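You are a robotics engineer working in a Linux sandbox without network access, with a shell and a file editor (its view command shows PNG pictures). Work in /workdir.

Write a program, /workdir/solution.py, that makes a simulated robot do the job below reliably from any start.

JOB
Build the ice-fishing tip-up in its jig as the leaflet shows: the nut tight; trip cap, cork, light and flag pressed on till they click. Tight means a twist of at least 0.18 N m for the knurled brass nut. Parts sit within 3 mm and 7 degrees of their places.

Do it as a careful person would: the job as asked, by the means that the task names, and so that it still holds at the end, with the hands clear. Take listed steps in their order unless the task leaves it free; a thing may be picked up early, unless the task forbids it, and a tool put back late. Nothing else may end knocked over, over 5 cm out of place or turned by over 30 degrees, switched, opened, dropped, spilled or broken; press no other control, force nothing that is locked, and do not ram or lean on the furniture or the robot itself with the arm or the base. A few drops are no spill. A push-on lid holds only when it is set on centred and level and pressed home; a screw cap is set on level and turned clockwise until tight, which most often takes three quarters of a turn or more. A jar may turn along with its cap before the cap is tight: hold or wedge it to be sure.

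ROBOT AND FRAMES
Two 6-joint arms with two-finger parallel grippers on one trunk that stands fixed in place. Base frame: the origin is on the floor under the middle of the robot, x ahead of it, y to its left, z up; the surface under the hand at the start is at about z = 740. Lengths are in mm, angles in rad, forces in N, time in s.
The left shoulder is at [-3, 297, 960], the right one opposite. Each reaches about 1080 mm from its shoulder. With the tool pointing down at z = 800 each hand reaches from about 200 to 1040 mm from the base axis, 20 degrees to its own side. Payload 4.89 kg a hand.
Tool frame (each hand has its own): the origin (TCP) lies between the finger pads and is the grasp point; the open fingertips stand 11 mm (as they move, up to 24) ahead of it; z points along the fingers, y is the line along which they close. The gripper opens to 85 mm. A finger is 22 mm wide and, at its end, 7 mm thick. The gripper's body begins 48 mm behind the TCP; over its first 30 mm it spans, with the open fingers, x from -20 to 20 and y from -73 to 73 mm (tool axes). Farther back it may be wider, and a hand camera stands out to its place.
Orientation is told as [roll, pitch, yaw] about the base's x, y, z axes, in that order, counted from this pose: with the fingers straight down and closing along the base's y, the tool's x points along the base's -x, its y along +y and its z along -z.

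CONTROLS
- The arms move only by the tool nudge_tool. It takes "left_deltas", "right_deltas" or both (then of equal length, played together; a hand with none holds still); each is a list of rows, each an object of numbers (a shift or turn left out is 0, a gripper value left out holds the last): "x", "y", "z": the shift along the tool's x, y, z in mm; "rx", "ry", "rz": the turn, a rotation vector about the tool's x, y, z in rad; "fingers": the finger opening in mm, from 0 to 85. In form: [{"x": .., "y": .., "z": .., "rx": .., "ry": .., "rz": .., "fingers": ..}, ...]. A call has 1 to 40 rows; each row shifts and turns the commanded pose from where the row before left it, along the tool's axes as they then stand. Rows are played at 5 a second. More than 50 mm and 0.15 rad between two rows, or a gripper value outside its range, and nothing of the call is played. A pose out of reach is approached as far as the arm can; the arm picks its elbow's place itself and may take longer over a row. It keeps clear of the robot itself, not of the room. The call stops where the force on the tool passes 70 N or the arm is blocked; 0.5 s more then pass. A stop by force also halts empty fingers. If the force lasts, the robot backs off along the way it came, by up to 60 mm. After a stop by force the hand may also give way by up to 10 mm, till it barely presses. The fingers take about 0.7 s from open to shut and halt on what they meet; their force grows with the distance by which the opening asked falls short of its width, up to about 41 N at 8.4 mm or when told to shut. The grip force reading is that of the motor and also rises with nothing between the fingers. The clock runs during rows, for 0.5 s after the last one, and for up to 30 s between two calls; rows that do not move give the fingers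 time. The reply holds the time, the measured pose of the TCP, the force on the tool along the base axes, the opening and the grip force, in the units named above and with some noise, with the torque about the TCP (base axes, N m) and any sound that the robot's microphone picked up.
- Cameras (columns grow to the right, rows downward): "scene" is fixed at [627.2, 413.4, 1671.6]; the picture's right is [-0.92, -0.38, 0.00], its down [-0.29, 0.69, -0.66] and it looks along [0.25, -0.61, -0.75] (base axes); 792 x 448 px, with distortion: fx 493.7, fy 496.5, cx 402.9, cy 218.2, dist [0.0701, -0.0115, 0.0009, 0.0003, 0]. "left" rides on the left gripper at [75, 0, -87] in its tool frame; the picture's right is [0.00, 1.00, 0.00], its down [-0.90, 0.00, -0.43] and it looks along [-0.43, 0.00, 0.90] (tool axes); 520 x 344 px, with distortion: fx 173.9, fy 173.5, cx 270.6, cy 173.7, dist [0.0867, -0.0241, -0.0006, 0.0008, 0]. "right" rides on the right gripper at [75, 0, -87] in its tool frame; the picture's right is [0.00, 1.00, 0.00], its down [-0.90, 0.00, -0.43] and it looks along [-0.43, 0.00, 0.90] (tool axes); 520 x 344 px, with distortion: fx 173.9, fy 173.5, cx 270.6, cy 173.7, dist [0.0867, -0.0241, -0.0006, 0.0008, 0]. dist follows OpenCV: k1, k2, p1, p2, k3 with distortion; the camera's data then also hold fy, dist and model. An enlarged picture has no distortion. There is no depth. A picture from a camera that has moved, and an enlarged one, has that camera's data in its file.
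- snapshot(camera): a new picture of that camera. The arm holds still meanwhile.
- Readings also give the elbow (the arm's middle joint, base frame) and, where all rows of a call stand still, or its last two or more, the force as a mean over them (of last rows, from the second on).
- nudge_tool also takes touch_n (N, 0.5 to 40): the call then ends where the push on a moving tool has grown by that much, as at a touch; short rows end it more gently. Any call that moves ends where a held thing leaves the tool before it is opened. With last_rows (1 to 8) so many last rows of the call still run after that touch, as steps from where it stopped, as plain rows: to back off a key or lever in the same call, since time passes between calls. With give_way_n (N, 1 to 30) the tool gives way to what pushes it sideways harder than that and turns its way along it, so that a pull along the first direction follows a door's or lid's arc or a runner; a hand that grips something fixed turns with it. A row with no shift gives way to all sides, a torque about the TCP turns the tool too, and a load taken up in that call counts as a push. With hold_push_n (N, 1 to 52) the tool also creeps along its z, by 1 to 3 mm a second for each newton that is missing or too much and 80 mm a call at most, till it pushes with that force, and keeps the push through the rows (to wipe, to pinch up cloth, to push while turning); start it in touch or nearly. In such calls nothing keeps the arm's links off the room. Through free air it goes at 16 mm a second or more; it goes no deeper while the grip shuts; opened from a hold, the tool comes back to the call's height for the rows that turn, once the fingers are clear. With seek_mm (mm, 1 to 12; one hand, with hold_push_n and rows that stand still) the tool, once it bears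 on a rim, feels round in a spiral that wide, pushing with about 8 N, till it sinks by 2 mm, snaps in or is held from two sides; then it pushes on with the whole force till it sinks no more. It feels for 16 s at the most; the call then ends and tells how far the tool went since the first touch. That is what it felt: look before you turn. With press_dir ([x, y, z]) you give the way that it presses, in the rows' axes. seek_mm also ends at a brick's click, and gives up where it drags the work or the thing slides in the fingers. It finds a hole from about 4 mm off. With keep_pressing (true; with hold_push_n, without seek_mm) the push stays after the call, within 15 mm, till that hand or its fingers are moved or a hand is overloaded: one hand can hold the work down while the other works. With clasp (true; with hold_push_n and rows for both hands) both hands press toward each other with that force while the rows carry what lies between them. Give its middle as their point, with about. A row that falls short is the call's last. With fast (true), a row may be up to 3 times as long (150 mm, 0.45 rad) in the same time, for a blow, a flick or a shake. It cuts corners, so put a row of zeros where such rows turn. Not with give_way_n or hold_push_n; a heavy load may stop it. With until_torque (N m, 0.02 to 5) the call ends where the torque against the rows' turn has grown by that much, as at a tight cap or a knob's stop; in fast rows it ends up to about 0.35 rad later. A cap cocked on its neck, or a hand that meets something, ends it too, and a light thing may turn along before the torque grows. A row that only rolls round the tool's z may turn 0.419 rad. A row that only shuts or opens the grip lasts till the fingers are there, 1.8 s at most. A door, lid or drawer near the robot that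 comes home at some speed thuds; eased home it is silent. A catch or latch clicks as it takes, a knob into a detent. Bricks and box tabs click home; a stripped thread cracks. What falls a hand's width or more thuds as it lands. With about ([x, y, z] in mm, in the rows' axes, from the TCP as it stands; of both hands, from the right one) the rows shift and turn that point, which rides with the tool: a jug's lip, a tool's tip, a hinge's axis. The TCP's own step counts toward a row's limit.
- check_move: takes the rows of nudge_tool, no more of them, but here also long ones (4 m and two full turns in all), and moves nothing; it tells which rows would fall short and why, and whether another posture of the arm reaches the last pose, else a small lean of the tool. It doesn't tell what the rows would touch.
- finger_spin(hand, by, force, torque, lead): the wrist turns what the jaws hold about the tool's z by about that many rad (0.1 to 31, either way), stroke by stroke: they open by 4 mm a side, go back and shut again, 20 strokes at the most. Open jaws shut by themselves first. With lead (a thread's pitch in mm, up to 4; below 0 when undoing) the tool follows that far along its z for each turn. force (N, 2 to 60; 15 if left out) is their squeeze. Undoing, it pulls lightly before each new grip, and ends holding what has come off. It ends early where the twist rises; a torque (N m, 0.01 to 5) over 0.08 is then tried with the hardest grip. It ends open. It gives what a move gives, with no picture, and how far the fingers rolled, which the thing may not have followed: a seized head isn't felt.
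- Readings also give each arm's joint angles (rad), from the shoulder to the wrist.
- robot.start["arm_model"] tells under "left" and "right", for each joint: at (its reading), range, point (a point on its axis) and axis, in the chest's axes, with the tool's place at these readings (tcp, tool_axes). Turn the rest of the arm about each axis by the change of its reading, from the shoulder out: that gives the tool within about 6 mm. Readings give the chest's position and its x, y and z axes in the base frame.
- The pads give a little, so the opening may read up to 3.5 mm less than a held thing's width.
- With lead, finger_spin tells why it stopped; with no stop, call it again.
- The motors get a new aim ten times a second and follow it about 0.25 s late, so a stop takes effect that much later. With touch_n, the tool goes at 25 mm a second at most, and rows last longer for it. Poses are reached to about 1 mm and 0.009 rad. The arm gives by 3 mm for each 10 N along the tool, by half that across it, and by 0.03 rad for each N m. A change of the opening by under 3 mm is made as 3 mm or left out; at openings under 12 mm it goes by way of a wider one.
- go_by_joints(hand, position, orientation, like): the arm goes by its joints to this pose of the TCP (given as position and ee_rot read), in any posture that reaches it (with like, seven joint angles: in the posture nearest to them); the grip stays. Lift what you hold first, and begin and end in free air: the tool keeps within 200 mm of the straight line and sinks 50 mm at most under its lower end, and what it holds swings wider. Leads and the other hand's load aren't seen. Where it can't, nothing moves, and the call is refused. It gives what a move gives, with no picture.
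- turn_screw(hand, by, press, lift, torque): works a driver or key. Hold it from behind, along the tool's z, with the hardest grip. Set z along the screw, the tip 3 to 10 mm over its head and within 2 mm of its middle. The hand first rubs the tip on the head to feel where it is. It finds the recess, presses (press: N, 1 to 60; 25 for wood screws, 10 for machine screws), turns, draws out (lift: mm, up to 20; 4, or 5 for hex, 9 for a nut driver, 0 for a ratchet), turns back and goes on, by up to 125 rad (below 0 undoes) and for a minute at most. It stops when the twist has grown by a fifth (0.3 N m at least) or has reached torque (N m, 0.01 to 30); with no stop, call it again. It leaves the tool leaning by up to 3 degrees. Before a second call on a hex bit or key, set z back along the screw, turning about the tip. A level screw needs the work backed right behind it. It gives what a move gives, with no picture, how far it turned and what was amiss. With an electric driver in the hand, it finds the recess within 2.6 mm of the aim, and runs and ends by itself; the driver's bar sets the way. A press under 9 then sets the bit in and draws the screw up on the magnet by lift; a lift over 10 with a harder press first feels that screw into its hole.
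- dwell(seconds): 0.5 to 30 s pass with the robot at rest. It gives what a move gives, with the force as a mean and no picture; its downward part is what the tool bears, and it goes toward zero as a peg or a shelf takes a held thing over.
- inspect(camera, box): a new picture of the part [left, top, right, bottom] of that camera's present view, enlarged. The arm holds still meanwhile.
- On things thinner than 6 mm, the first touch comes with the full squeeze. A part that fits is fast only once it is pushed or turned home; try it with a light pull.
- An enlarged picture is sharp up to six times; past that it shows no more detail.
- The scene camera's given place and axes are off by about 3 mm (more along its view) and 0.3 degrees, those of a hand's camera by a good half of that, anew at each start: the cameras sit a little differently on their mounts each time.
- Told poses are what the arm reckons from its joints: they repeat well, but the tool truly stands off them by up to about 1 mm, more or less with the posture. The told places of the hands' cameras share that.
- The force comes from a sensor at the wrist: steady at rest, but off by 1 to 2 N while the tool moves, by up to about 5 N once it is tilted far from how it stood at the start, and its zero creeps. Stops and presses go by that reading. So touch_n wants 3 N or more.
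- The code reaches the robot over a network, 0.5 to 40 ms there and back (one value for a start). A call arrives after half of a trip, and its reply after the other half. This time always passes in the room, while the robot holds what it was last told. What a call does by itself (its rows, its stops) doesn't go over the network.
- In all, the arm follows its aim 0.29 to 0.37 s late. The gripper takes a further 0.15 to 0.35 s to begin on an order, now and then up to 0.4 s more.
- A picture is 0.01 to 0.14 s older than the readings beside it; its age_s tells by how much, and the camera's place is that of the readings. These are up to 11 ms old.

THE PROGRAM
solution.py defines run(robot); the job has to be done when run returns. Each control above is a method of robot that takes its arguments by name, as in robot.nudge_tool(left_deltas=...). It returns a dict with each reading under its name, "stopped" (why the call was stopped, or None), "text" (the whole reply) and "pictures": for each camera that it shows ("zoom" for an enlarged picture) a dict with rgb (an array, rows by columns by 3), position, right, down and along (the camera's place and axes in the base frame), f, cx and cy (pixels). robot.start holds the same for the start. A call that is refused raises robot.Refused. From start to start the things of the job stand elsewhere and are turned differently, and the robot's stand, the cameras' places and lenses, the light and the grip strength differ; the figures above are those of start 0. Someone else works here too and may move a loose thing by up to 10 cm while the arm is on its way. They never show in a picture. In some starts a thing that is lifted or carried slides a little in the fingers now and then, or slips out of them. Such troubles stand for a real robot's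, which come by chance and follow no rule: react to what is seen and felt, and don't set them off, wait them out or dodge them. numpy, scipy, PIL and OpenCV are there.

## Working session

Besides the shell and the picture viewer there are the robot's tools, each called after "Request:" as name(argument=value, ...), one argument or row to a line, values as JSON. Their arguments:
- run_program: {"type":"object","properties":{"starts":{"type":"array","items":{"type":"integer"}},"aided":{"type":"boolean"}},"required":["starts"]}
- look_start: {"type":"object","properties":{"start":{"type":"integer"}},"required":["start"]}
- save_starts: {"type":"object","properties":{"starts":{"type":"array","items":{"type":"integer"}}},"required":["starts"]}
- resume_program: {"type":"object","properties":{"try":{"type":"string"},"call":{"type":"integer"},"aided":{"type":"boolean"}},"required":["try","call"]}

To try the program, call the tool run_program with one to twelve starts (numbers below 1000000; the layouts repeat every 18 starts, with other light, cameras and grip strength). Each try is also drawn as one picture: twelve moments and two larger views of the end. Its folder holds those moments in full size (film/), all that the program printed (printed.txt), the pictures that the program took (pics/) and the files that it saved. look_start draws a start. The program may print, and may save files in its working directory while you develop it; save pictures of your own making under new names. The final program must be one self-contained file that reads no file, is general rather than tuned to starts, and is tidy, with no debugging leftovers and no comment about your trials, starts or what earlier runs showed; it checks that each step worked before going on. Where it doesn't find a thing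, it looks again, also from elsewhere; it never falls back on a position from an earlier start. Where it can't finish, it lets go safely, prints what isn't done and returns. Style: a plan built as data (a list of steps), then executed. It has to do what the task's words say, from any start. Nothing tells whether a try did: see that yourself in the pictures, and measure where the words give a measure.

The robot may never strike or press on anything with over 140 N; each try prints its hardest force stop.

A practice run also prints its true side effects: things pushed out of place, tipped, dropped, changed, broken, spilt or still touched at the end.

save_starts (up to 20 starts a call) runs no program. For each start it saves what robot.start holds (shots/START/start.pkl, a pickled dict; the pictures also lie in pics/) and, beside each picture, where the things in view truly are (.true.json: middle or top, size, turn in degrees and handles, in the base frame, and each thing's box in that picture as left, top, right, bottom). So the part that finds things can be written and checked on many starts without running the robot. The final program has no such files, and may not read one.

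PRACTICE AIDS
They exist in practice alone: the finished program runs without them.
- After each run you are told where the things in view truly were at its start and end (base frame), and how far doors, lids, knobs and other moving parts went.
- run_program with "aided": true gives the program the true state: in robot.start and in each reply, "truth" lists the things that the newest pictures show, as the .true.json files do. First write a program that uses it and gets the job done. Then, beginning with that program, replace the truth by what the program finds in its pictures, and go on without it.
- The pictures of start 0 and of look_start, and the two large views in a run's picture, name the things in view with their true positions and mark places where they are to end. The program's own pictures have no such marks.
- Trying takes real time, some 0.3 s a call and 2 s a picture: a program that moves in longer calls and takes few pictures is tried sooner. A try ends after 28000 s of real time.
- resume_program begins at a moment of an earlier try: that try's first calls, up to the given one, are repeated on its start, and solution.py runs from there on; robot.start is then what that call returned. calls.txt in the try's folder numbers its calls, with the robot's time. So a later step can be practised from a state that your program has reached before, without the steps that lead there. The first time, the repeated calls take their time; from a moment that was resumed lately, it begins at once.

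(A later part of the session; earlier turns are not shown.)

View /tmp/a.png

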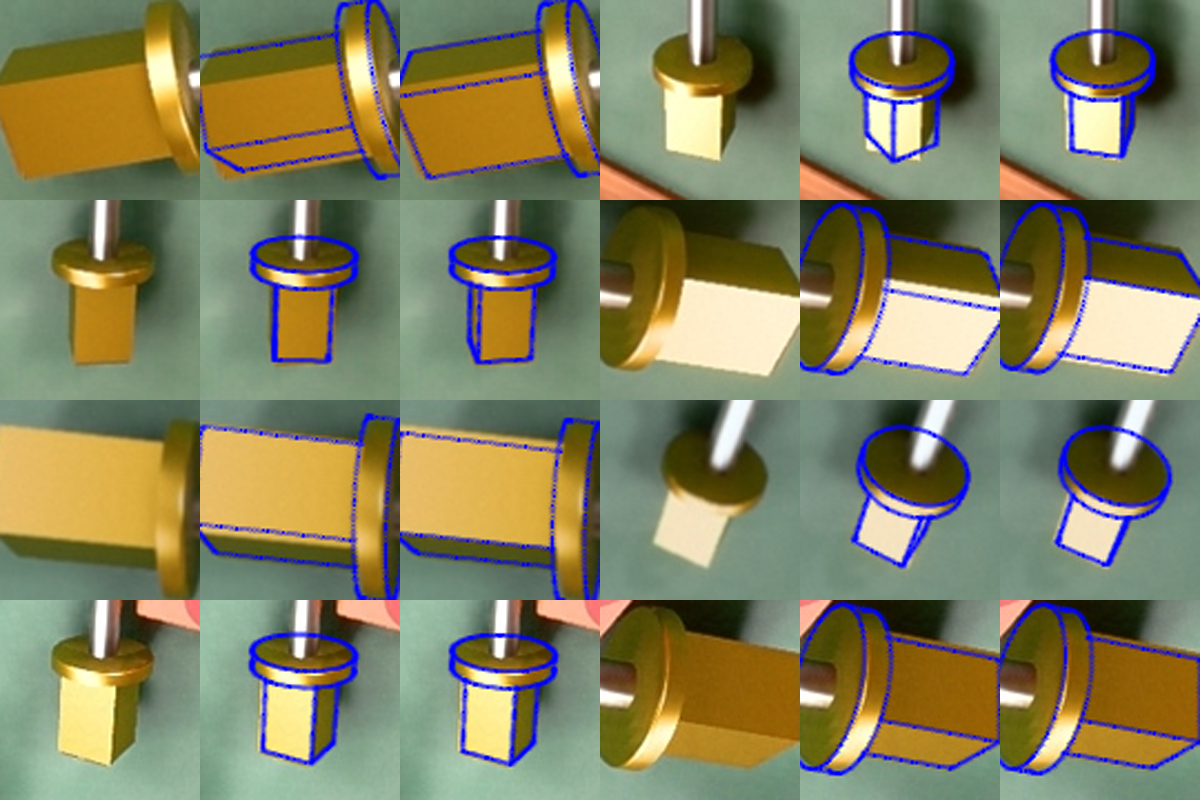

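```bash
cd /workdir && ls src && wc -l src/*.py && cat tools/build.sh && cat src/70_scout.py
```

```text
10_geometry.py
20_parts.py
25_plan.py
30_sight.py
40_arm.py
50_bench.py
60_grasp.py
70_scout.py
80_hand.py
90_build.py
   275 src/10_geometry.py
   160 src/20_parts.py
    35 src/25_plan.py
   345 src/30_sight.py
   212 src/40_arm.py
   168 src/50_bench.py
   310 src/60_grasp.py
   319 src/70_scout.py
   227 src/80_hand.py
   307 src/90_build.py
  2358 total
#!/bin/bash
cd /workdir; python3 - "$@" <<'P'
import sys,glob
parts=[open(f).read().strip('\n') for f in sorted(glob.glob('src/*.py'))+sys.argv[1:]]
open('solution.py','w').write('\n\n\n'.join(parts)+'\n')
P
python3 -m py_compile solution.py
# ---------------------------------------------------------------------------
# Scouting: move the camera about and keep the bench up to date.
# ---------------------------------------------------------------------------

OPEN = 85.0
CLEAR_BOX, WIDE_BOX = (130, 0, 410, 185), (90, 0, 450, 215)
SURVEY = [(a, 650, 1080, 0) for a in (-20, 3, 26, 49)] + [(a, 830, 1080, 8) for a in (48, 34, 20, 6, -8, -22)]
SURVEY_AFAR = [(a, 780, 1200, 38) for a in (-8, 18, 44)]
SURVEY_AGAIN = [(a, 790, 1050, 25) for a in (-26, -13, 0, 13, 27, 41, 55)] + [(a, 700, 1060, -8) for a in (56, 38, 15, -8, -30)]
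SEARCH_ORDER = (HOLDER, ORANGE_STICK, PALE_STICK, SPOOL, FLAG, SHAFT, LIGHT, RED_WASHER, STEEL_WASHER, RACK, CAP, TUBE, NUT, CORK)
FARTHEST = 1090.0
CERTAIN, SURE, LIKELY = 1.02, 0.8, 0.62
BORNE_OUT, SEEN = 0.5, 0.35
PARTS = [step.part for step in PLAN]


def quality(views, shape, pose):
    return 0.6 * colour_support(views, shape, pose) + edge_support(views, shape, pose)


def grounded(views, thing, pose, floor=TABLE - 0.5):
    """The pose lifted out of the table, unless the pictures show a long part to hang over its edge."""
    sunk = max(0, floor - underside(thing, pose))
    lifted = shift(z=sunk) @ pose
    may_hang = sunk > 2 and thing.grips and thing.shape.radius > 50
    return pose if may_hang and edge_support(views, thing.shape, pose) > edge_support(views, thing.shape, lifted) + 0.2 else lifted


def settled(views, thing, pose, within):
    """The pose of a thing that lies about, fitted to the pictures."""
    loose = (2.5, 0.5, 0.5) if thing.grips else (0.3, 0.1, 0.1)
    fitted = fit_edges(views, thing.shape, pose, np.array([within, within, *loose, 5]), within)
    return grounded(views, thing, fitted, min(TABLE - 0.5, underside(thing, pose)))


def in_sight(views, shape, pose):
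    """The largest share of a shape's edges that nothing hides in one of the views."""
    return max([view.sees(carry(pose, shape.edges(carry(inverse(pose), view.eye))[0])).mean() for view in views], default=0)


def borne_out(views, thing, pose):
    """Edge support overall, and the least across any of the thing's level axes; less for a thing that is mostly hidden."""
    shape, level = thing.shape, [axis for axis in pose[:3, :3].T if abs(axis[2]) < 0.8]
    supports = np.array([edge_support(views, shape, pose), edge_support(views, shape, pose, level)])
    return min(1, in_sight(views, shape, pose) / 0.4) * supports


def roamed(views, thing, pose):
    """The best of many free fits round a pose, for a thing that may lean on something."""
    shape, random = thing.shape, np.random.default_rng(0)
    best, degrees = (0, pose), min(30, math.degrees(16 / shape.radius))
    for spread in (1, 0.7, 0.5):
        for start in [best[1]] * 12:
            pivot = carry(start, 0.7 * random.choice(shape.hull) + 0.3 * shape.middle)
            tipped = about(pivot, turn(random.normal(0, degrees * spread, 3) * (1, 1, 0.5)))
            pose = fit_edges(views, shape, shift(*random.normal(0, 3 * spread, 3)) @ tipped @ start, np.full(6, 12.0), 9)
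            pose = grounded(views, thing, pose)
            best = max(best, (borne_out(views, thing, pose).sum(), pose), key=lambda fit: fit[0])
    return best[1]


def right_way_round(views, stick, pose):
    """Of a stick's eight poses with about one outline, that whose notch and rings show best."""
    shape, turns = stick.shape, [rest.tipped @ turn(Z, yaw) for rest in stick.rests for yaw in (0, 180)]
    poses = [settled(views, stick, pose @ about(shape.middle, turned), 4) for turned in turns]
    hits = [edge_hits(views, shape, pose)[0] for pose in poses]
    merits = [(hit - 0.25).sum() / max(1, *map(len, hits)) + 0.3 * colour_support(views, shape, pose)
              for hit, pose in zip(hits, poses)]
    return poses[np.argmax(merits)]


def best_match(views, thing, rests, area, count=4):
    """Quality and pose of the best match in an area."""
    matches = [(0.0, None)]
    for rest in rests:
        for pose in colour_matches(views, thing, rest, area, count):
            for guess in [pose] + [pose @ turn(Z, 180)] * (thing is STAND):
                fitted = settled(views, thing, guess, 1.2 * thing.shape.step)
                matches.append((quality(views, thing.shape, fitted), fitted))
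    return max(matches, key=lambda match: match[0])


class Scout:
    load = None

    def __init__(self, robot):
        self.arm = Arm(robot, HAND)
        kinematics = Kinematics(robot.start["arm_model"][HAND], np.array(robot.start["chest position"]))
        self.bench = Bench(kinematics, floor=TABLE + 280)

    def note(self, thing, pose):
        self.bench = self.bench.but({thing: pose})

    def go(self, goal):
        """Travel to a pose, if there is a way; if stopped, go back the same way."""
        arm, start = self.arm, self.arm.aim
        poses = self.bench.route(start, arm.read("joint angles")[JOINTS], goal, arm.opening, self.load)
        if poses and (stopped := arm.play(poses)):
            if "left the tool" in stopped:
                raise Trouble("the part has slipped out on the way")
            passed = [start] + poses[:np.argmin([np.linalg.norm((pose - arm.pose)[:3] * (99, 99, 99, 1)) for pose in poses])]
            arm.play(straight(arm.aim, passed[-1], 20) + passed[-2::-1])
            self.bench = replace(self.bench, failures=self.bench.failures + (goal,))
            raise Bump("the arm was stopped on its way")
        return bool(poses)

    def travel(self, goal):
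        if not self.go(goal):
            raise Trouble("there is no free way for the arm")

    def retreats(self):
        return [self.bench.station(azimuth, 550, 1120) for azimuth in (0, 25, -25)]

    def set_fingers(self, opening):
        """Change the opening, after backing away to where there is room for that."""
        arm = self.arm
        if abs(arm.opening - opening) < 3:
            return
        inward = unit((self.bench.kinematics.base - arm.aim[:3, 3]) * (1, 1, 0))
        ways = itertools.product((30, 60, 100, 150), (Z, -arm.aim[:3, 2], unit(Z + inward)))
        for pose in [arm.aim] + [shift(*way * distance) @ arm.aim for distance, way in ways] + self.retreats():
            if all(self.bench.room(pose, width, 6) >= 6 for width in np.linspace(arm.opening, opening, 4)):
                if pose is arm.aim or self.go(pose):
                    return arm.fingers(opening)
        raise Trouble("there is no room to move the fingers")

    def without(self, views, thing):
        """The views, with all other things marked as covers."""
        for view in views:
            view.covers = self.bench.but({thing: None}).covers
        return views

    def sweep(self, stations, box=CLEAR_BOX):
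        return [self.arm.zoom(box) for station in stations if self.go(self.bench.station(*station))]

    def survey(self):
        """Find the furniture, tune the camera's mount on the jig, and find the parts."""
        views, afar = self.sweep(SURVEY), self.sweep(SURVEY_AFAR, WIDE_BOX)
        mat = mat_outline(views + afar, self.bench.kinematics.base, 1300)
        if mat is None:
            raise Trouble("the work mat isn't found")
        self.bench = replace(self.bench, mat=mat)
        for enough in (LIKELY, LIKELY, CERTAIN):
            score, pose = best_match(self.without(views + afar, None), STAND, STAND.rests, self.bench.area(250, 1400), 8)
            if score < enough:
                break
            self.bench = replace(self.bench, stands=self.bench.stands + (pose,))
        if not self.spot(JIG, views) and not self.spot(JIG, views + self.sweep(SURVEY_AGAIN), LIKELY):
            raise Trouble("the jig isn't found")
        self.bench = replace(self.bench, floor=TABLE + 170)
        views += self.calibrate()
        for view in views + afar:
            view.camera = view.tool @ self.arm.mount
        self.bench = replace(self.bench, stands=tuple(settled(self.without(views + afar, None), STAND, pose, 6)
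                                                      for pose in self.bench.stands))
        missing = [thing for thing in SEARCH_ORDER if not self.spot(thing, views)]
        if missing:
            views += self.sweep(SURVEY_AGAIN)
            for thing in missing:
                self.spot(thing, views, LIKELY)
        self.bench = replace(self.bench, floor=TABLE)

    def spot(self, thing, views, enough=SURE):
        """Search the pictures for a thing; the likelier rests are tried first."""
        area = self.bench.area(5, FARTHEST)
        best = 0.0, None
        for rests in (thing.rests[:2 if thing is FLAG else 1], thing.rests[1:]):
            if best[0] < SURE + 0.1:
                best = max(best, best_match(self.without(views, thing), thing, rests, area), key=lambda match: match[0])
        if best[0] >= enough:
            self.note(thing, best[1])
        return best[0] >= enough

    def calibrate(self):
        """Look at the jig with the wrist turned several ways, and fit both the jig and the mount."""
        jig, views = self.bench.poses[JIG], []
        outward = jig[:3, 3] - self.bench.kinematics.base
        if jig[:3, 0] @ outward < 0:
            jig = jig @ turn(Z, 180)
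        for roll, tilt, distance in ((0, 25, 230), (100, 8, 200), (0, 0, 135), (-100, 8, 200), (-150, 8, 240)):
            if self.go(facing(carry(jig, Z * 60), heading(outward), tilt, roll, distance)):
                views += [self.arm.look(carry(jig, JIG.shape.hull), 10), self.arm.look(carry(jig, [Z * 20]), 40)]
        if len(views) < 6:
            raise Trouble("the jig is out of reach")
        jig, self.arm.mount = fit_mount(self.without(views, JIG), JIG.shape, jig, self.arm.mount)
        self.note(JIG, jig)
        return views[::2]

    def viewpoints(self, thing, points):
        """Tool poses from which some points are well seen, each from another side than those before."""
        bench, middle = self.bench, (points.min(axis=0) + points.max(axis=0)) / 2
        covers = [(shape, inverse(pose)) for shape, pose in bench.but({thing: None}).covers]
        azimuth, near = heading(middle - bench.kinematics.base), 80 + 0.5 * np.linalg.norm(points - middle, axis=1).max()
        points, options = points[::1 + len(points) // 40], []
        for (side, tilt), roll, more in itertools.product(
                [(0, 0), (0, 20), (0, 42), (-65, 30), (65, 30), (-35, 45), (35, 45), (180, 20)], (0, -80, 80, 155), (0, 70, 150)):
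            tool = facing(middle, azimuth + side, tilt, roll - side, near + more, 25)
            if (cost := strain(bench.kinematics, tool)) < math.inf:
                eye = carry(tool, self.arm.mount[:3, 3])
                hidden = np.logical_or.reduce([shape.hides(carry(back, points), carry(back, eye)) for shape, back in covers])
                options.append([0.6 * cost + more / 70 + 6 * hidden.mean(), unit(eye - middle), tool])
        while options:
            here = self.arm.aim
            options.sort(key=lambda option: -option[0] - 0.15 * np.linalg.norm(turn_of(inverse(here) @ option[2])))
            _, direction, tool = options.pop()
            if not bench.failed_at(tool) and all(bench.room(tool, opening, 15) >= 15 for opening in (OPEN, 30)):
                yield tool
                for option in options:
                    option[0] += 0.12 * max(0, 35 - angle_between(direction, option[1]))

    def looks(self, thing, points, border=14.0):
        """Close pictures of some points of a thing, from ever other sides."""
        self.set_fingers(OPEN)
        for tool in itertools.islice(self.viewpoints(thing, points), 10):
            if self.go(tool):
                yield from self.without([self.arm.look(points, border)], thing)

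    def close_looks(self, thing, points, count=2, border=14.0):
        return list(itertools.islice(self.looks(thing, points, border), count))

    def refined(self, views, thing, pose, within):
        """A loose thing's fitted pose, not sunk into what it lies on.

        In a socket the shaft's foot is hidden, but stands square with it and on its bottom.
        """
        others = self.bench.but({thing: None})
        if thing is SHAFT and pose[2, 2] > 0.98 and others.room_for(thing.shape, pose, 1) < -2.5:
            holder = self.bench.poses.get(HOLDER, self.bench.poses[JIG])
            pose = shift(z=TABLE + thing.rests[0].lift - pose[2, 3]) @ pose
            pose = pose @ turn(Z, (heading(holder[:3, 0]) - heading(pose[:3, 0]) + 45) % 90 - 45)
            return fit_edges(views, thing.shape, pose, np.array([within, within, 0.05, 0.5, 0.5, 0.1]), within)
        pose = settled(views, thing, pose, within)
        lifted = (shift(z=lift) @ pose for lift in np.arange(0, 2.5, 0.3))
        return next((higher for higher in lifted if others.room_for(thing.shape, higher, 1) >= 0), pose)

    def examine(self, thing, guesses):
        """Look closely at some poses at one place; gives how well the best is borne out, its fit and the pictures.

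        A thing that fits them only in part is fitted freely, and then looked at from more sides.
        """
        self.note(thing, guesses[0])
        looks, views = self.looks(thing, carry(guesses[0], thing.shape.cloud)), []
        others, single = self.bench.but({thing: None}), len(guesses) == 1

        def rated(pose, trust=1.0, least_colour=-0.7):
            possible = colour_support(views, thing.shape, pose) > least_colour and others.sunk_share(thing.shape, pose) < 0.35
            return possible * trust * borne_out(views, thing, pose), pose

        def best(fits):
            return max(fits, key=lambda fit: fit[0].sum())

        for _ in range(2):
            views += itertools.islice(looks, 2)
            support, pose = best(rated(self.refined(views, thing, guess, 5)) for guess in guesses)
            if 0.4 * single <= support.sum() < 1.3 and len(views) > 1:
                free = roamed(views, thing, pose)
                level = self.refined(views, thing, shift(*carry(free - pose, thing.shape.middle)[:2]) @ pose, 3)
                support, pose = best([(support, pose), rated(level), rated(free, 0.86, -0.5)])
            if not 0.6 < support.sum() < 1.1:
                break
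        as_expected = single and angle_between(pose[2, :3], guesses[0][2, :3]) < 15
        if thing in (PALE_STICK, ORANGE_STICK) and not as_expected:
            pose = right_way_round(views, thing, pose)
        return min(support[0], support[1] + (0.05 if single else 0.2)), pose, views

    def levels(self, thing):
        """Where a thing may lie: outlines and heights of the table and of the flat tops on it."""
        levels = [(self.bench.area(5, FARTHEST), 0.0)]
        for shelf in (JIG, HOLDER, PALE_STICK, ORANGE_STICK):
            if (pose := self.bench.poses.get(shelf)) is not None and thing.shape.radius < 45:
                deck = shelf.shape.solids[0]
                top = carry(pose @ deck.pose, deck.hull())[:, 2].max()
                levels.append((outline_of(carry(pose, shelf.shape.hull)), top - TABLE))
        return levels

    def search(self, thing, views, levels):
        """Search the pictures for a thing in any rest; gives the likely poses, place by place."""
        matches = [best_match(self.without(views, thing), thing, [replace(rest, lift=rest.lift + height)], area)
                   for area, height in levels for rest in thing.rests if not (height and rest.lift)]
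        poses = [pose for score, pose in sorted(matches, key=lambda match: -match[0]) if score > 0.4]
        while poses:
            middle = carry(poses[0], thing.shape.middle)
            near = [np.linalg.norm(carry(pose, thing.shape.middle) - middle) < 30 for pose in poses]
            guesses = list(itertools.compress(poses, near))
            yield guesses + [about(middle, turn(Z, 180)) @ pose for pose in guesses]
            poses = [pose for pose, is_near in zip(poses, near) if not is_near]

    def candidates(self, thing):
        """Guesses at a loose thing's pose: where it was, then round there, then anywhere."""
        views, levels = [], self.levels(thing)
        if (last := self.bench.poses.get(thing)) is not None:
            yield [last]
            around = carry(last, thing.shape.middle) * (1, 1, 0) + Round.circle(130 + thing.shape.radius / 2, TABLE, 40)[0]
            views = self.close_looks(thing, around, 3, 0)
            yield from self.search(thing, views, levels[:1])
            yield from self.search(thing, views, levels[1:])
        for stations in (SURVEY, SURVEY_AGAIN):
            views += self.sweep(stations)
            yield from self.search(thing, views, levels)

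    def locate(self, thing):
        """Note where a loose thing is, and give close pictures of it. A weak match counts only if there is no better."""
        best = SEEN + 0.03, None, None
        for guesses in self.candidates(thing):
            best = max(best, self.examine(thing, guesses), key=lambda sighting: sighting[0])
            self.note(thing, best[1])
            if best[0] >= BORNE_OUT:
                break
        if best[1] is None:
            raise Trouble(f"the {thing.name} isn't found")
        return best[2]

    def look_again(self, things):
        """Search the bench for those of the things that no longer lie where they did."""
        views = self.sweep(SURVEY)
        for thing in things:
            pose = self.bench.poses.get(thing)
            if pose is None or quality(self.without(views, thing), thing.shape, pose) < LIKELY:
                self.spot(thing, views)
```

```bash
cd /workdir && cat src/90_build.py
```

```text
# ---------------------------------------------------------------------------
# Building: bring each part to its seat, finish it and check it.
# ---------------------------------------------------------------------------

ATTEMPTS = 10
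NUT_TORQUE, THREAD_PITCH = 0.3, 1.25
PRESSES = (14.0, 22.0, 32.0)
SEATED = 3.5


def is_askew(error):
    return np.hypot(*error[:2, 3]) > 4 or np.linalg.norm(turn_of(error)) > math.radians(6)


def seat_fit(views, step, goal):
    """Score and pose of a part that sits on or over its seat, however high and however turned."""
    shape, turns = step.part.shape, step.part.period and step.part is not SHAFT
    give = np.array([1, 1, 3, 1, 1, 2 if turns else 0.01])

    def fit(height, yaw):
        pose = fit_edges(views, shape, shift(z=height) @ goal @ turn(Z, yaw), give, 3.5)
        level = edge_support(views, shape, pose, [Z])
        return (level + edge_support(views, shape, pose)) / 2 + 0.12 * (height == 0) + 0.04 * (yaw == 0), height, level, pose

    heights = range(0, min(step.entry, 40), 5)
    fits = [fit(height, 0) for height in heights]
    if turns:
        _, height, level, _ = max(fits, key=lambda result: result[0])
        widest = step.part.period / 2 if step.finish == "press" else 24
        yaws = spaced(-widest, widest, math.degrees(6 / shape.half[0]))
        fits += [fit(*place) for place in itertools.product([height] if level > BORNE_OUT else heights, yaws)]
    _, _, level, pose = max(fits, key=lambda result: result[0])
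    return (level + 0.6 * colour_support(views, shape, pose)) * (level > SEEN), pose


class Builder(Handler):
    """Offered is the transfer that last took a part toward its seat, with its goal in the seat's frame."""
    offered = None
    fastened = False

    def persist(self, work, step):
        """Repeat some work on a step till it tells that it is done."""
        for attempt in range(ATTEMPTS):
            try:
                if work(step):
                    return
            except Trouble as trouble:
                print(f"Setback: {trouble}.")
                self.free_hand()
                if attempt == 3 or isinstance(trouble, Bump):
                    self.look_again([later.part for later in PLAN[PLAN.index(step) + 1:]])
        raise Trouble(f"the {step.part.name} can't be put in place")

    def clear(self, step):
        """Before building, move a part that lies on the jig, or would be roofed or shut in by the growing tip-up."""
        part, later = step.part, foreseen(self.bench, step)
        if (pose := self.bench.poses.get(part)) is None:
            self.locate(part)
            return False
        site = [JIG] + PARTS[:PARTS.index(part)]
        apart = min(gap((part.shape, pose), (thing.shape, fallen(thing, later.poses[thing])), 120) for thing in site)
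        if apart < 120 and (apart < 10 or not (building(later, step).search(pose, EASY) or staging(later, step, later))):
            self.stage(step, self.locate(part))
        return True

    def stage(self, step, views):
        """Move a part to where it is easy to take, if there is a way."""
        if transfer := staging(self.bench, step, foreseen(self.bench, step)):
            self.take(step.part, transfer, views, fitted=False)
            self.set_down(transfer.goal, transfer.leave)
        return bool(transfer)

    def make_way(self, step):
        """Move a later part that lies close to this one or to its seat, if that can help; or else drag this one away."""
        poses, shape = self.bench.poses, step.part.shape
        gaps = {later: min(gap((later.part.shape, poses[later.part]), (shape, pose), 70)
                           for pose in (poses[step.part], step.goal(self.bench)))
                for later in PLAN[PLAN.index(step) + 1:] if later.part in poses}
        near = sorted((later for later in gaps if gaps[later] < 70), key=gaps.get)
        bare = self.bench.but({later.part: None for later in near})
        helps = near and (building(bare, step).search(poses[step.part]) or staging(bare, step, bare))
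        return helps and any(self.stage(later, self.locate(later.part)) for later in near) or self.drag(step.part)

    def fetch(self, step):
        """Take the part with a hold that builds it in; where there is none, first move it or a neighbour."""
        part = step.part
        for moves in range(4):
            views = self.locate(part)
            self.bench = replace(self.bench, ghosts=())
            planner, pose = building(self.bench, step), self.bench.poses[part]
            transfer = planner.search(pose, EASY + 2 * moves)
            if not transfer and moves < 3 and self.stage(step, views):
                continue
            if transfer := transfer or planner.search(pose):
                self.take(part, transfer, views)
                return transfer
            if not self.make_way(step):
                break
        raise Trouble(f"there is no way to take the {part.name}")

    def build(self, step):
        """One round of work on a step: bring the part, or check it and mend what is amiss."""
        finish, mend = {"lay": (self.lay, self.lay_anew), "screw": (self.screw, self.screw_anew),
                        "press": (self.press, self.press_on_top)}[step.finish]
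        pose = self.offered and self.find_on_seat(step)
        seat, clicked = step.goal(self.bench), self.offered and step.finish == "press" and self.has_clicked()
        error = None if pose is None else inverse(seat) @ pose
        if clicked and pose is None:
            self.bench = replace(self.bench, ghosts=()).but({step.part: seat})
        elif pose is None or is_askew(error) and step.finish != "lay" and not self.fastened:
            self.find_hole(step)
            transfer = self.fetch(step)
            self.enter(step, transfer)
            finish(transfer)
            return False
        else:
            transfer, pose = replace(self.offered, goal=seat @ self.offered.goal), pose @ self.offered.goal
            seated = error[2, 3] < SEATED and (self.fastened or step.finish == "lay" and not is_askew(error))
            if not (seated or clicked):
                mend(step, transfer, pose)
                return False
            if is_askew(error):
                print(f"The {step.part.name} is fast, but seems to stand askew.")
        self.offered = None
        return True

    def find_hole(self, step):
        """Tightening and pressing shift the flag stick, so its holes are looked at anew."""
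        if step.base is ORANGE_STICK:
            views = self.close_looks(step.base, carry(step.goal(self.bench), [Z * 14]), border=40)
            pose = fit_edges(views, step.base.shape, self.bench.poses[step.base], np.array([1, 1, 0.3, 0.2, 0.2, 1.5]), 4)
            if edge_support(views, step.base.shape, pose) < SEEN:
                raise Trouble(f"the hole for the {step.part.name} isn't seen")
            self.note(step.base, pose)

    def enter(self, step, transfer):
        """Set the part on the shaft or into its hole: by sight, then also by touch and feel."""
        arm, goal = self.arm, transfer.goal
        inside = step.entry - min(9, step.entry / 2)
        self.offered = replace(transfer, goal=inverse(step.goal(self.bench)) @ goal)
        self.fastened, arm.heard = False, ""
        self.bring(goal, step.entry + ENTRY_GAP)
        wiggle = partial(self.wiggle, goal, 47 if step.part is SHAFT else 3)
        for remedy in (None, None, partial(self.feel, 4), wiggle, partial(self.feel, 7)):
            if self.follow_slide() > 4:
                self.bring(goal, step.entry + ENTRY_GAP)
                self.follow_slide()
            arm.settle(shift(z=step.entry + 5) @ goal @ inverse(self.hold.held), point=self.hold.held[:3, 3])
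            self.lower(goal, max(inside - 3, transfer.slide))
            rise = step.entry - 1 - self.height(goal)
            if remedy and self.height(goal) > inside:
                remedy()
                self.lower(goal, min(self.height(goal) - 1, max(inside - 3, transfer.slide)))
            if self.height(goal) <= inside:
                return
            arm.line(shift(z=step.entry + ENTRY_GAP - self.height(goal)) @ arm.aim, 8)
            self.follow_touch(rise)
        raise Trouble(f"the {step.part.name} doesn't go in")

    def push(self, poses, force, **options):
        """Go through poses while pushing straight down."""
        self.arm.play(poses, **self.downward(force), **options)
        self.check_grip()

    def feel(self, width):
        self.push([self.arm.aim] * 2, 8, seek_mm=width)

    def wiggle(self, goal, degrees):
        """Turn the part to and fro under a light push, till its sides meet their guides."""
        start, centre = self.arm.aim, goal[:3, 3]
        angles = degrees * np.sin(np.linspace(0, 2 * math.pi, 40))
        poses = [about(centre, turn(Z, angle)) @ start for angle in angles]
        free = itertools.takewhile(lambda pose: self.bench.room(pose, self.arm.opening) > 0, poses[1:])
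        self.push(poses[:1] + list(free), TOUCH, until_torque=0.4)

    def lay(self, transfer):
        """Lower the part till it rests, or as far as the fingers have room."""
        goal = transfer.goal
        for degrees in (0, 1.2, 3):
            if degrees and self.height(goal) > transfer.slide + 3:
                self.wiggle(goal, degrees)
            if self.height(goal) > transfer.slide + 3:
                self.lower(goal, transfer.slide or -3, TOUCH + 3, 3)
        self.let_go(goal, transfer.leave)

    def hover_over(self, transfer, pose):
        """Go to where the hand left the part, and give the transfer that takes it from there."""
        transfer = replace(transfer, come=transfer.leave, opening=transfer.grip.width + LETTING_GO)
        self.set_fingers(transfer.opening)
        self.travel(transfer.tool_at(pose, HOVER))
        return transfer

    def lay_anew(self, step, transfer, pose):
        """Take hold of a part that has stuck on its way down, lift it a little, and set it straight."""
        transfer = self.hover_over(transfer, pose)
        self.note(step.part, pose)
        self.grasp(step.part, transfer)
        self.arm.line(shift(z=3) @ self.arm.aim)
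        self.arm.line(shift(z=self.height(transfer.goal)) @ transfer.goal @ inverse(self.hold.held), touch_n=2 * TOUCH)
        self.lay(transfer)

    def screw(self, transfer):
        """Lower the nut onto the thread, let go of it and tighten it."""
        self.lower(transfer.goal, 0, 4)
        height = self.height(transfer.goal)
        self.arm.fingers(transfer.grip.width + 8)
        self.note(self.hold.part, transfer.goal)
        self.hold = None
        self.tighten(transfer, height)

    def screw_anew(self, step, transfer, pose):
        """Go on turning the nut; one that went tight too high up is first turned back."""
        height = (pose - transfer.goal)[2, 3]
        self.hover_over(transfer, shift(z=height) @ transfer.goal)
        self.arm.line(transfer.tool_at(shift(z=height) @ transfer.goal), 6, touch_n=TOUCH)
        if self.fastened:
            self.arm.call("finger_spin", hand=HAND, by=-4, force=40, torque=2 * NUT_TORQUE, lead=-THREAD_PITCH)
        self.tighten(transfer, height)

    def tighten(self, transfer, height):
        """With the hand centred on the shaft, turn the nut till the twist has risen."""
        arm = self.arm
        for _ in range(5):
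            arm.settle(transfer.tool_at(shift(z=max(height, 0.5)) @ transfer.goal))
            arm.call("finger_spin", hand=HAND, by=20, force=20, torque=NUT_TORQUE, lead=THREAD_PITCH)
            self.fastened = "rose to the torque" in arm.reading["text"]
            if self.fastened:
                break
            height -= 18 * THREAD_PITCH / (2 * math.pi)
        arm.line(shift(z=HOVER) @ arm.aim, 12, touch_n=2 * TOUCH)

    def has_clicked(self):
        return "snap" in self.arm.heard or "click" in self.arm.heard

    def press(self, transfer):
        """Press the part down ever harder till it clicks, unless it slides in the fingers."""
        goal = transfer.goal
        for force in PRESSES:
            if not self.has_clicked() and self.height(goal) > -4:
                self.lower(goal, self.height(goal) - 8 - force, force)
        self.fastened = self.has_clicked()
        self.let_go(goal, transfer.leave)

    def press_on_top(self, step, transfer, pose):
        """Press on the part's top with the shut fingertips, harder than any of the catches needs."""
        arm, others = self.arm, self.bench.but({step.part: None})
        top = carry(pose, Z * step.part.shape.hull[:, 2].max())
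        azimuth = heading(top - others.kinematics.base)
        tools = [facing(top, azimuth, tilt, roll, fingertip(0), 0) for tilt in (0, 10, 20, 30) for roll in (0, 90, -90)]
        self.set_fingers(0)
        if not any(others.room(tool, 0) > 3 and self.go(shift(z=15) @ tool) for tool in tools):
            raise Trouble(f"the top of the {step.part.name} is out of reach")
        above = arm.aim
        arm.line(shift(z=-20) @ above, 2, touch_n=TOUCH)
        self.fastened = bool(arm.line(shift(z=-39) @ arm.aim, 1, touch_n=40)) or self.has_clicked()
        arm.line(above, 12)

    def find_on_seat(self, step):
        """The part's pose on or over its seat, or None. The same pictures serve to place the shaft anew."""
        part, goal, shaft = step.part, step.goal(self.bench), self.bench.poses.get(SHAFT)
        points = carry(goal, part.shape.cloud)
        views = self.close_looks(part, np.vstack([points, carry(goal, [Z * (step.entry + 2)])]))
        score, pose = seat_fit(views, step, goal)
        if score < step.proof + 0.15 * (pose[2, 3] > goal[2, 3] + SEATED):
            if part in self.bench.poses:
                self.note(part, fallen(part, self.bench.poses[part]))
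            self.bench = replace(self.bench, ghosts=tuple((part.shape, shift(z=height) @ goal) for height in (0, 15)))
            return None
        high = pose[2, 3] - goal[2, 3]
        self.bench = replace(self.bench, ghosts=()).but({part: shift(z=-high * (high < SEATED)) @ pose})
        if step.base is SHAFT:
            give = np.array([0.3, 0.3, 0.1, 0.3, 0.3, 0.01])
            self.note(SHAFT, fit_edges(self.without(views, SHAFT), SHAFT.shape, shaft, give, 2))
        return pose

    def withdraw(self):
        """Leave the hand empty, open and well clear of the work."""
        self.free_hand()
        if not any(self.go(pose) for pose in self.retreats()):
            self.arm.line(shift(z=HOVER) @ self.arm.aim, 12, touch_n=TOUCH)
        self.set_fingers(OPEN)


def park(robot):
    """Take the idle arm out of the way."""
    arm = Arm(robot, OTHER_HAND)
    arm.line(shift(*arm.pose[:2, 3], 1150) @ FINGERS_DOWN)
    arm.line(shift(330, 520, 1150) @ FINGERS_DOWN)


def run(robot):
    builder, todo = Builder(robot), list(PLAN)
    try:
        park(robot)
        builder.survey()
        for step in PLAN[1:]:
            builder.persist(builder.clear, step)
        for step in PLAN:
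            builder.persist(builder.build, step)
            todo.remove(step)
    except (Trouble, robot.Refused) as trouble:
        print(f"Giving up: {trouble}.")
    try:
        builder.withdraw()
    except (Trouble, robot.Refused) as trouble:
        print(f"The hand isn't clear: {trouble}.")
    print(f"Not done: {', '.join(step.part.name for step in todo)}." if todo else "The tip-up is built.")
```

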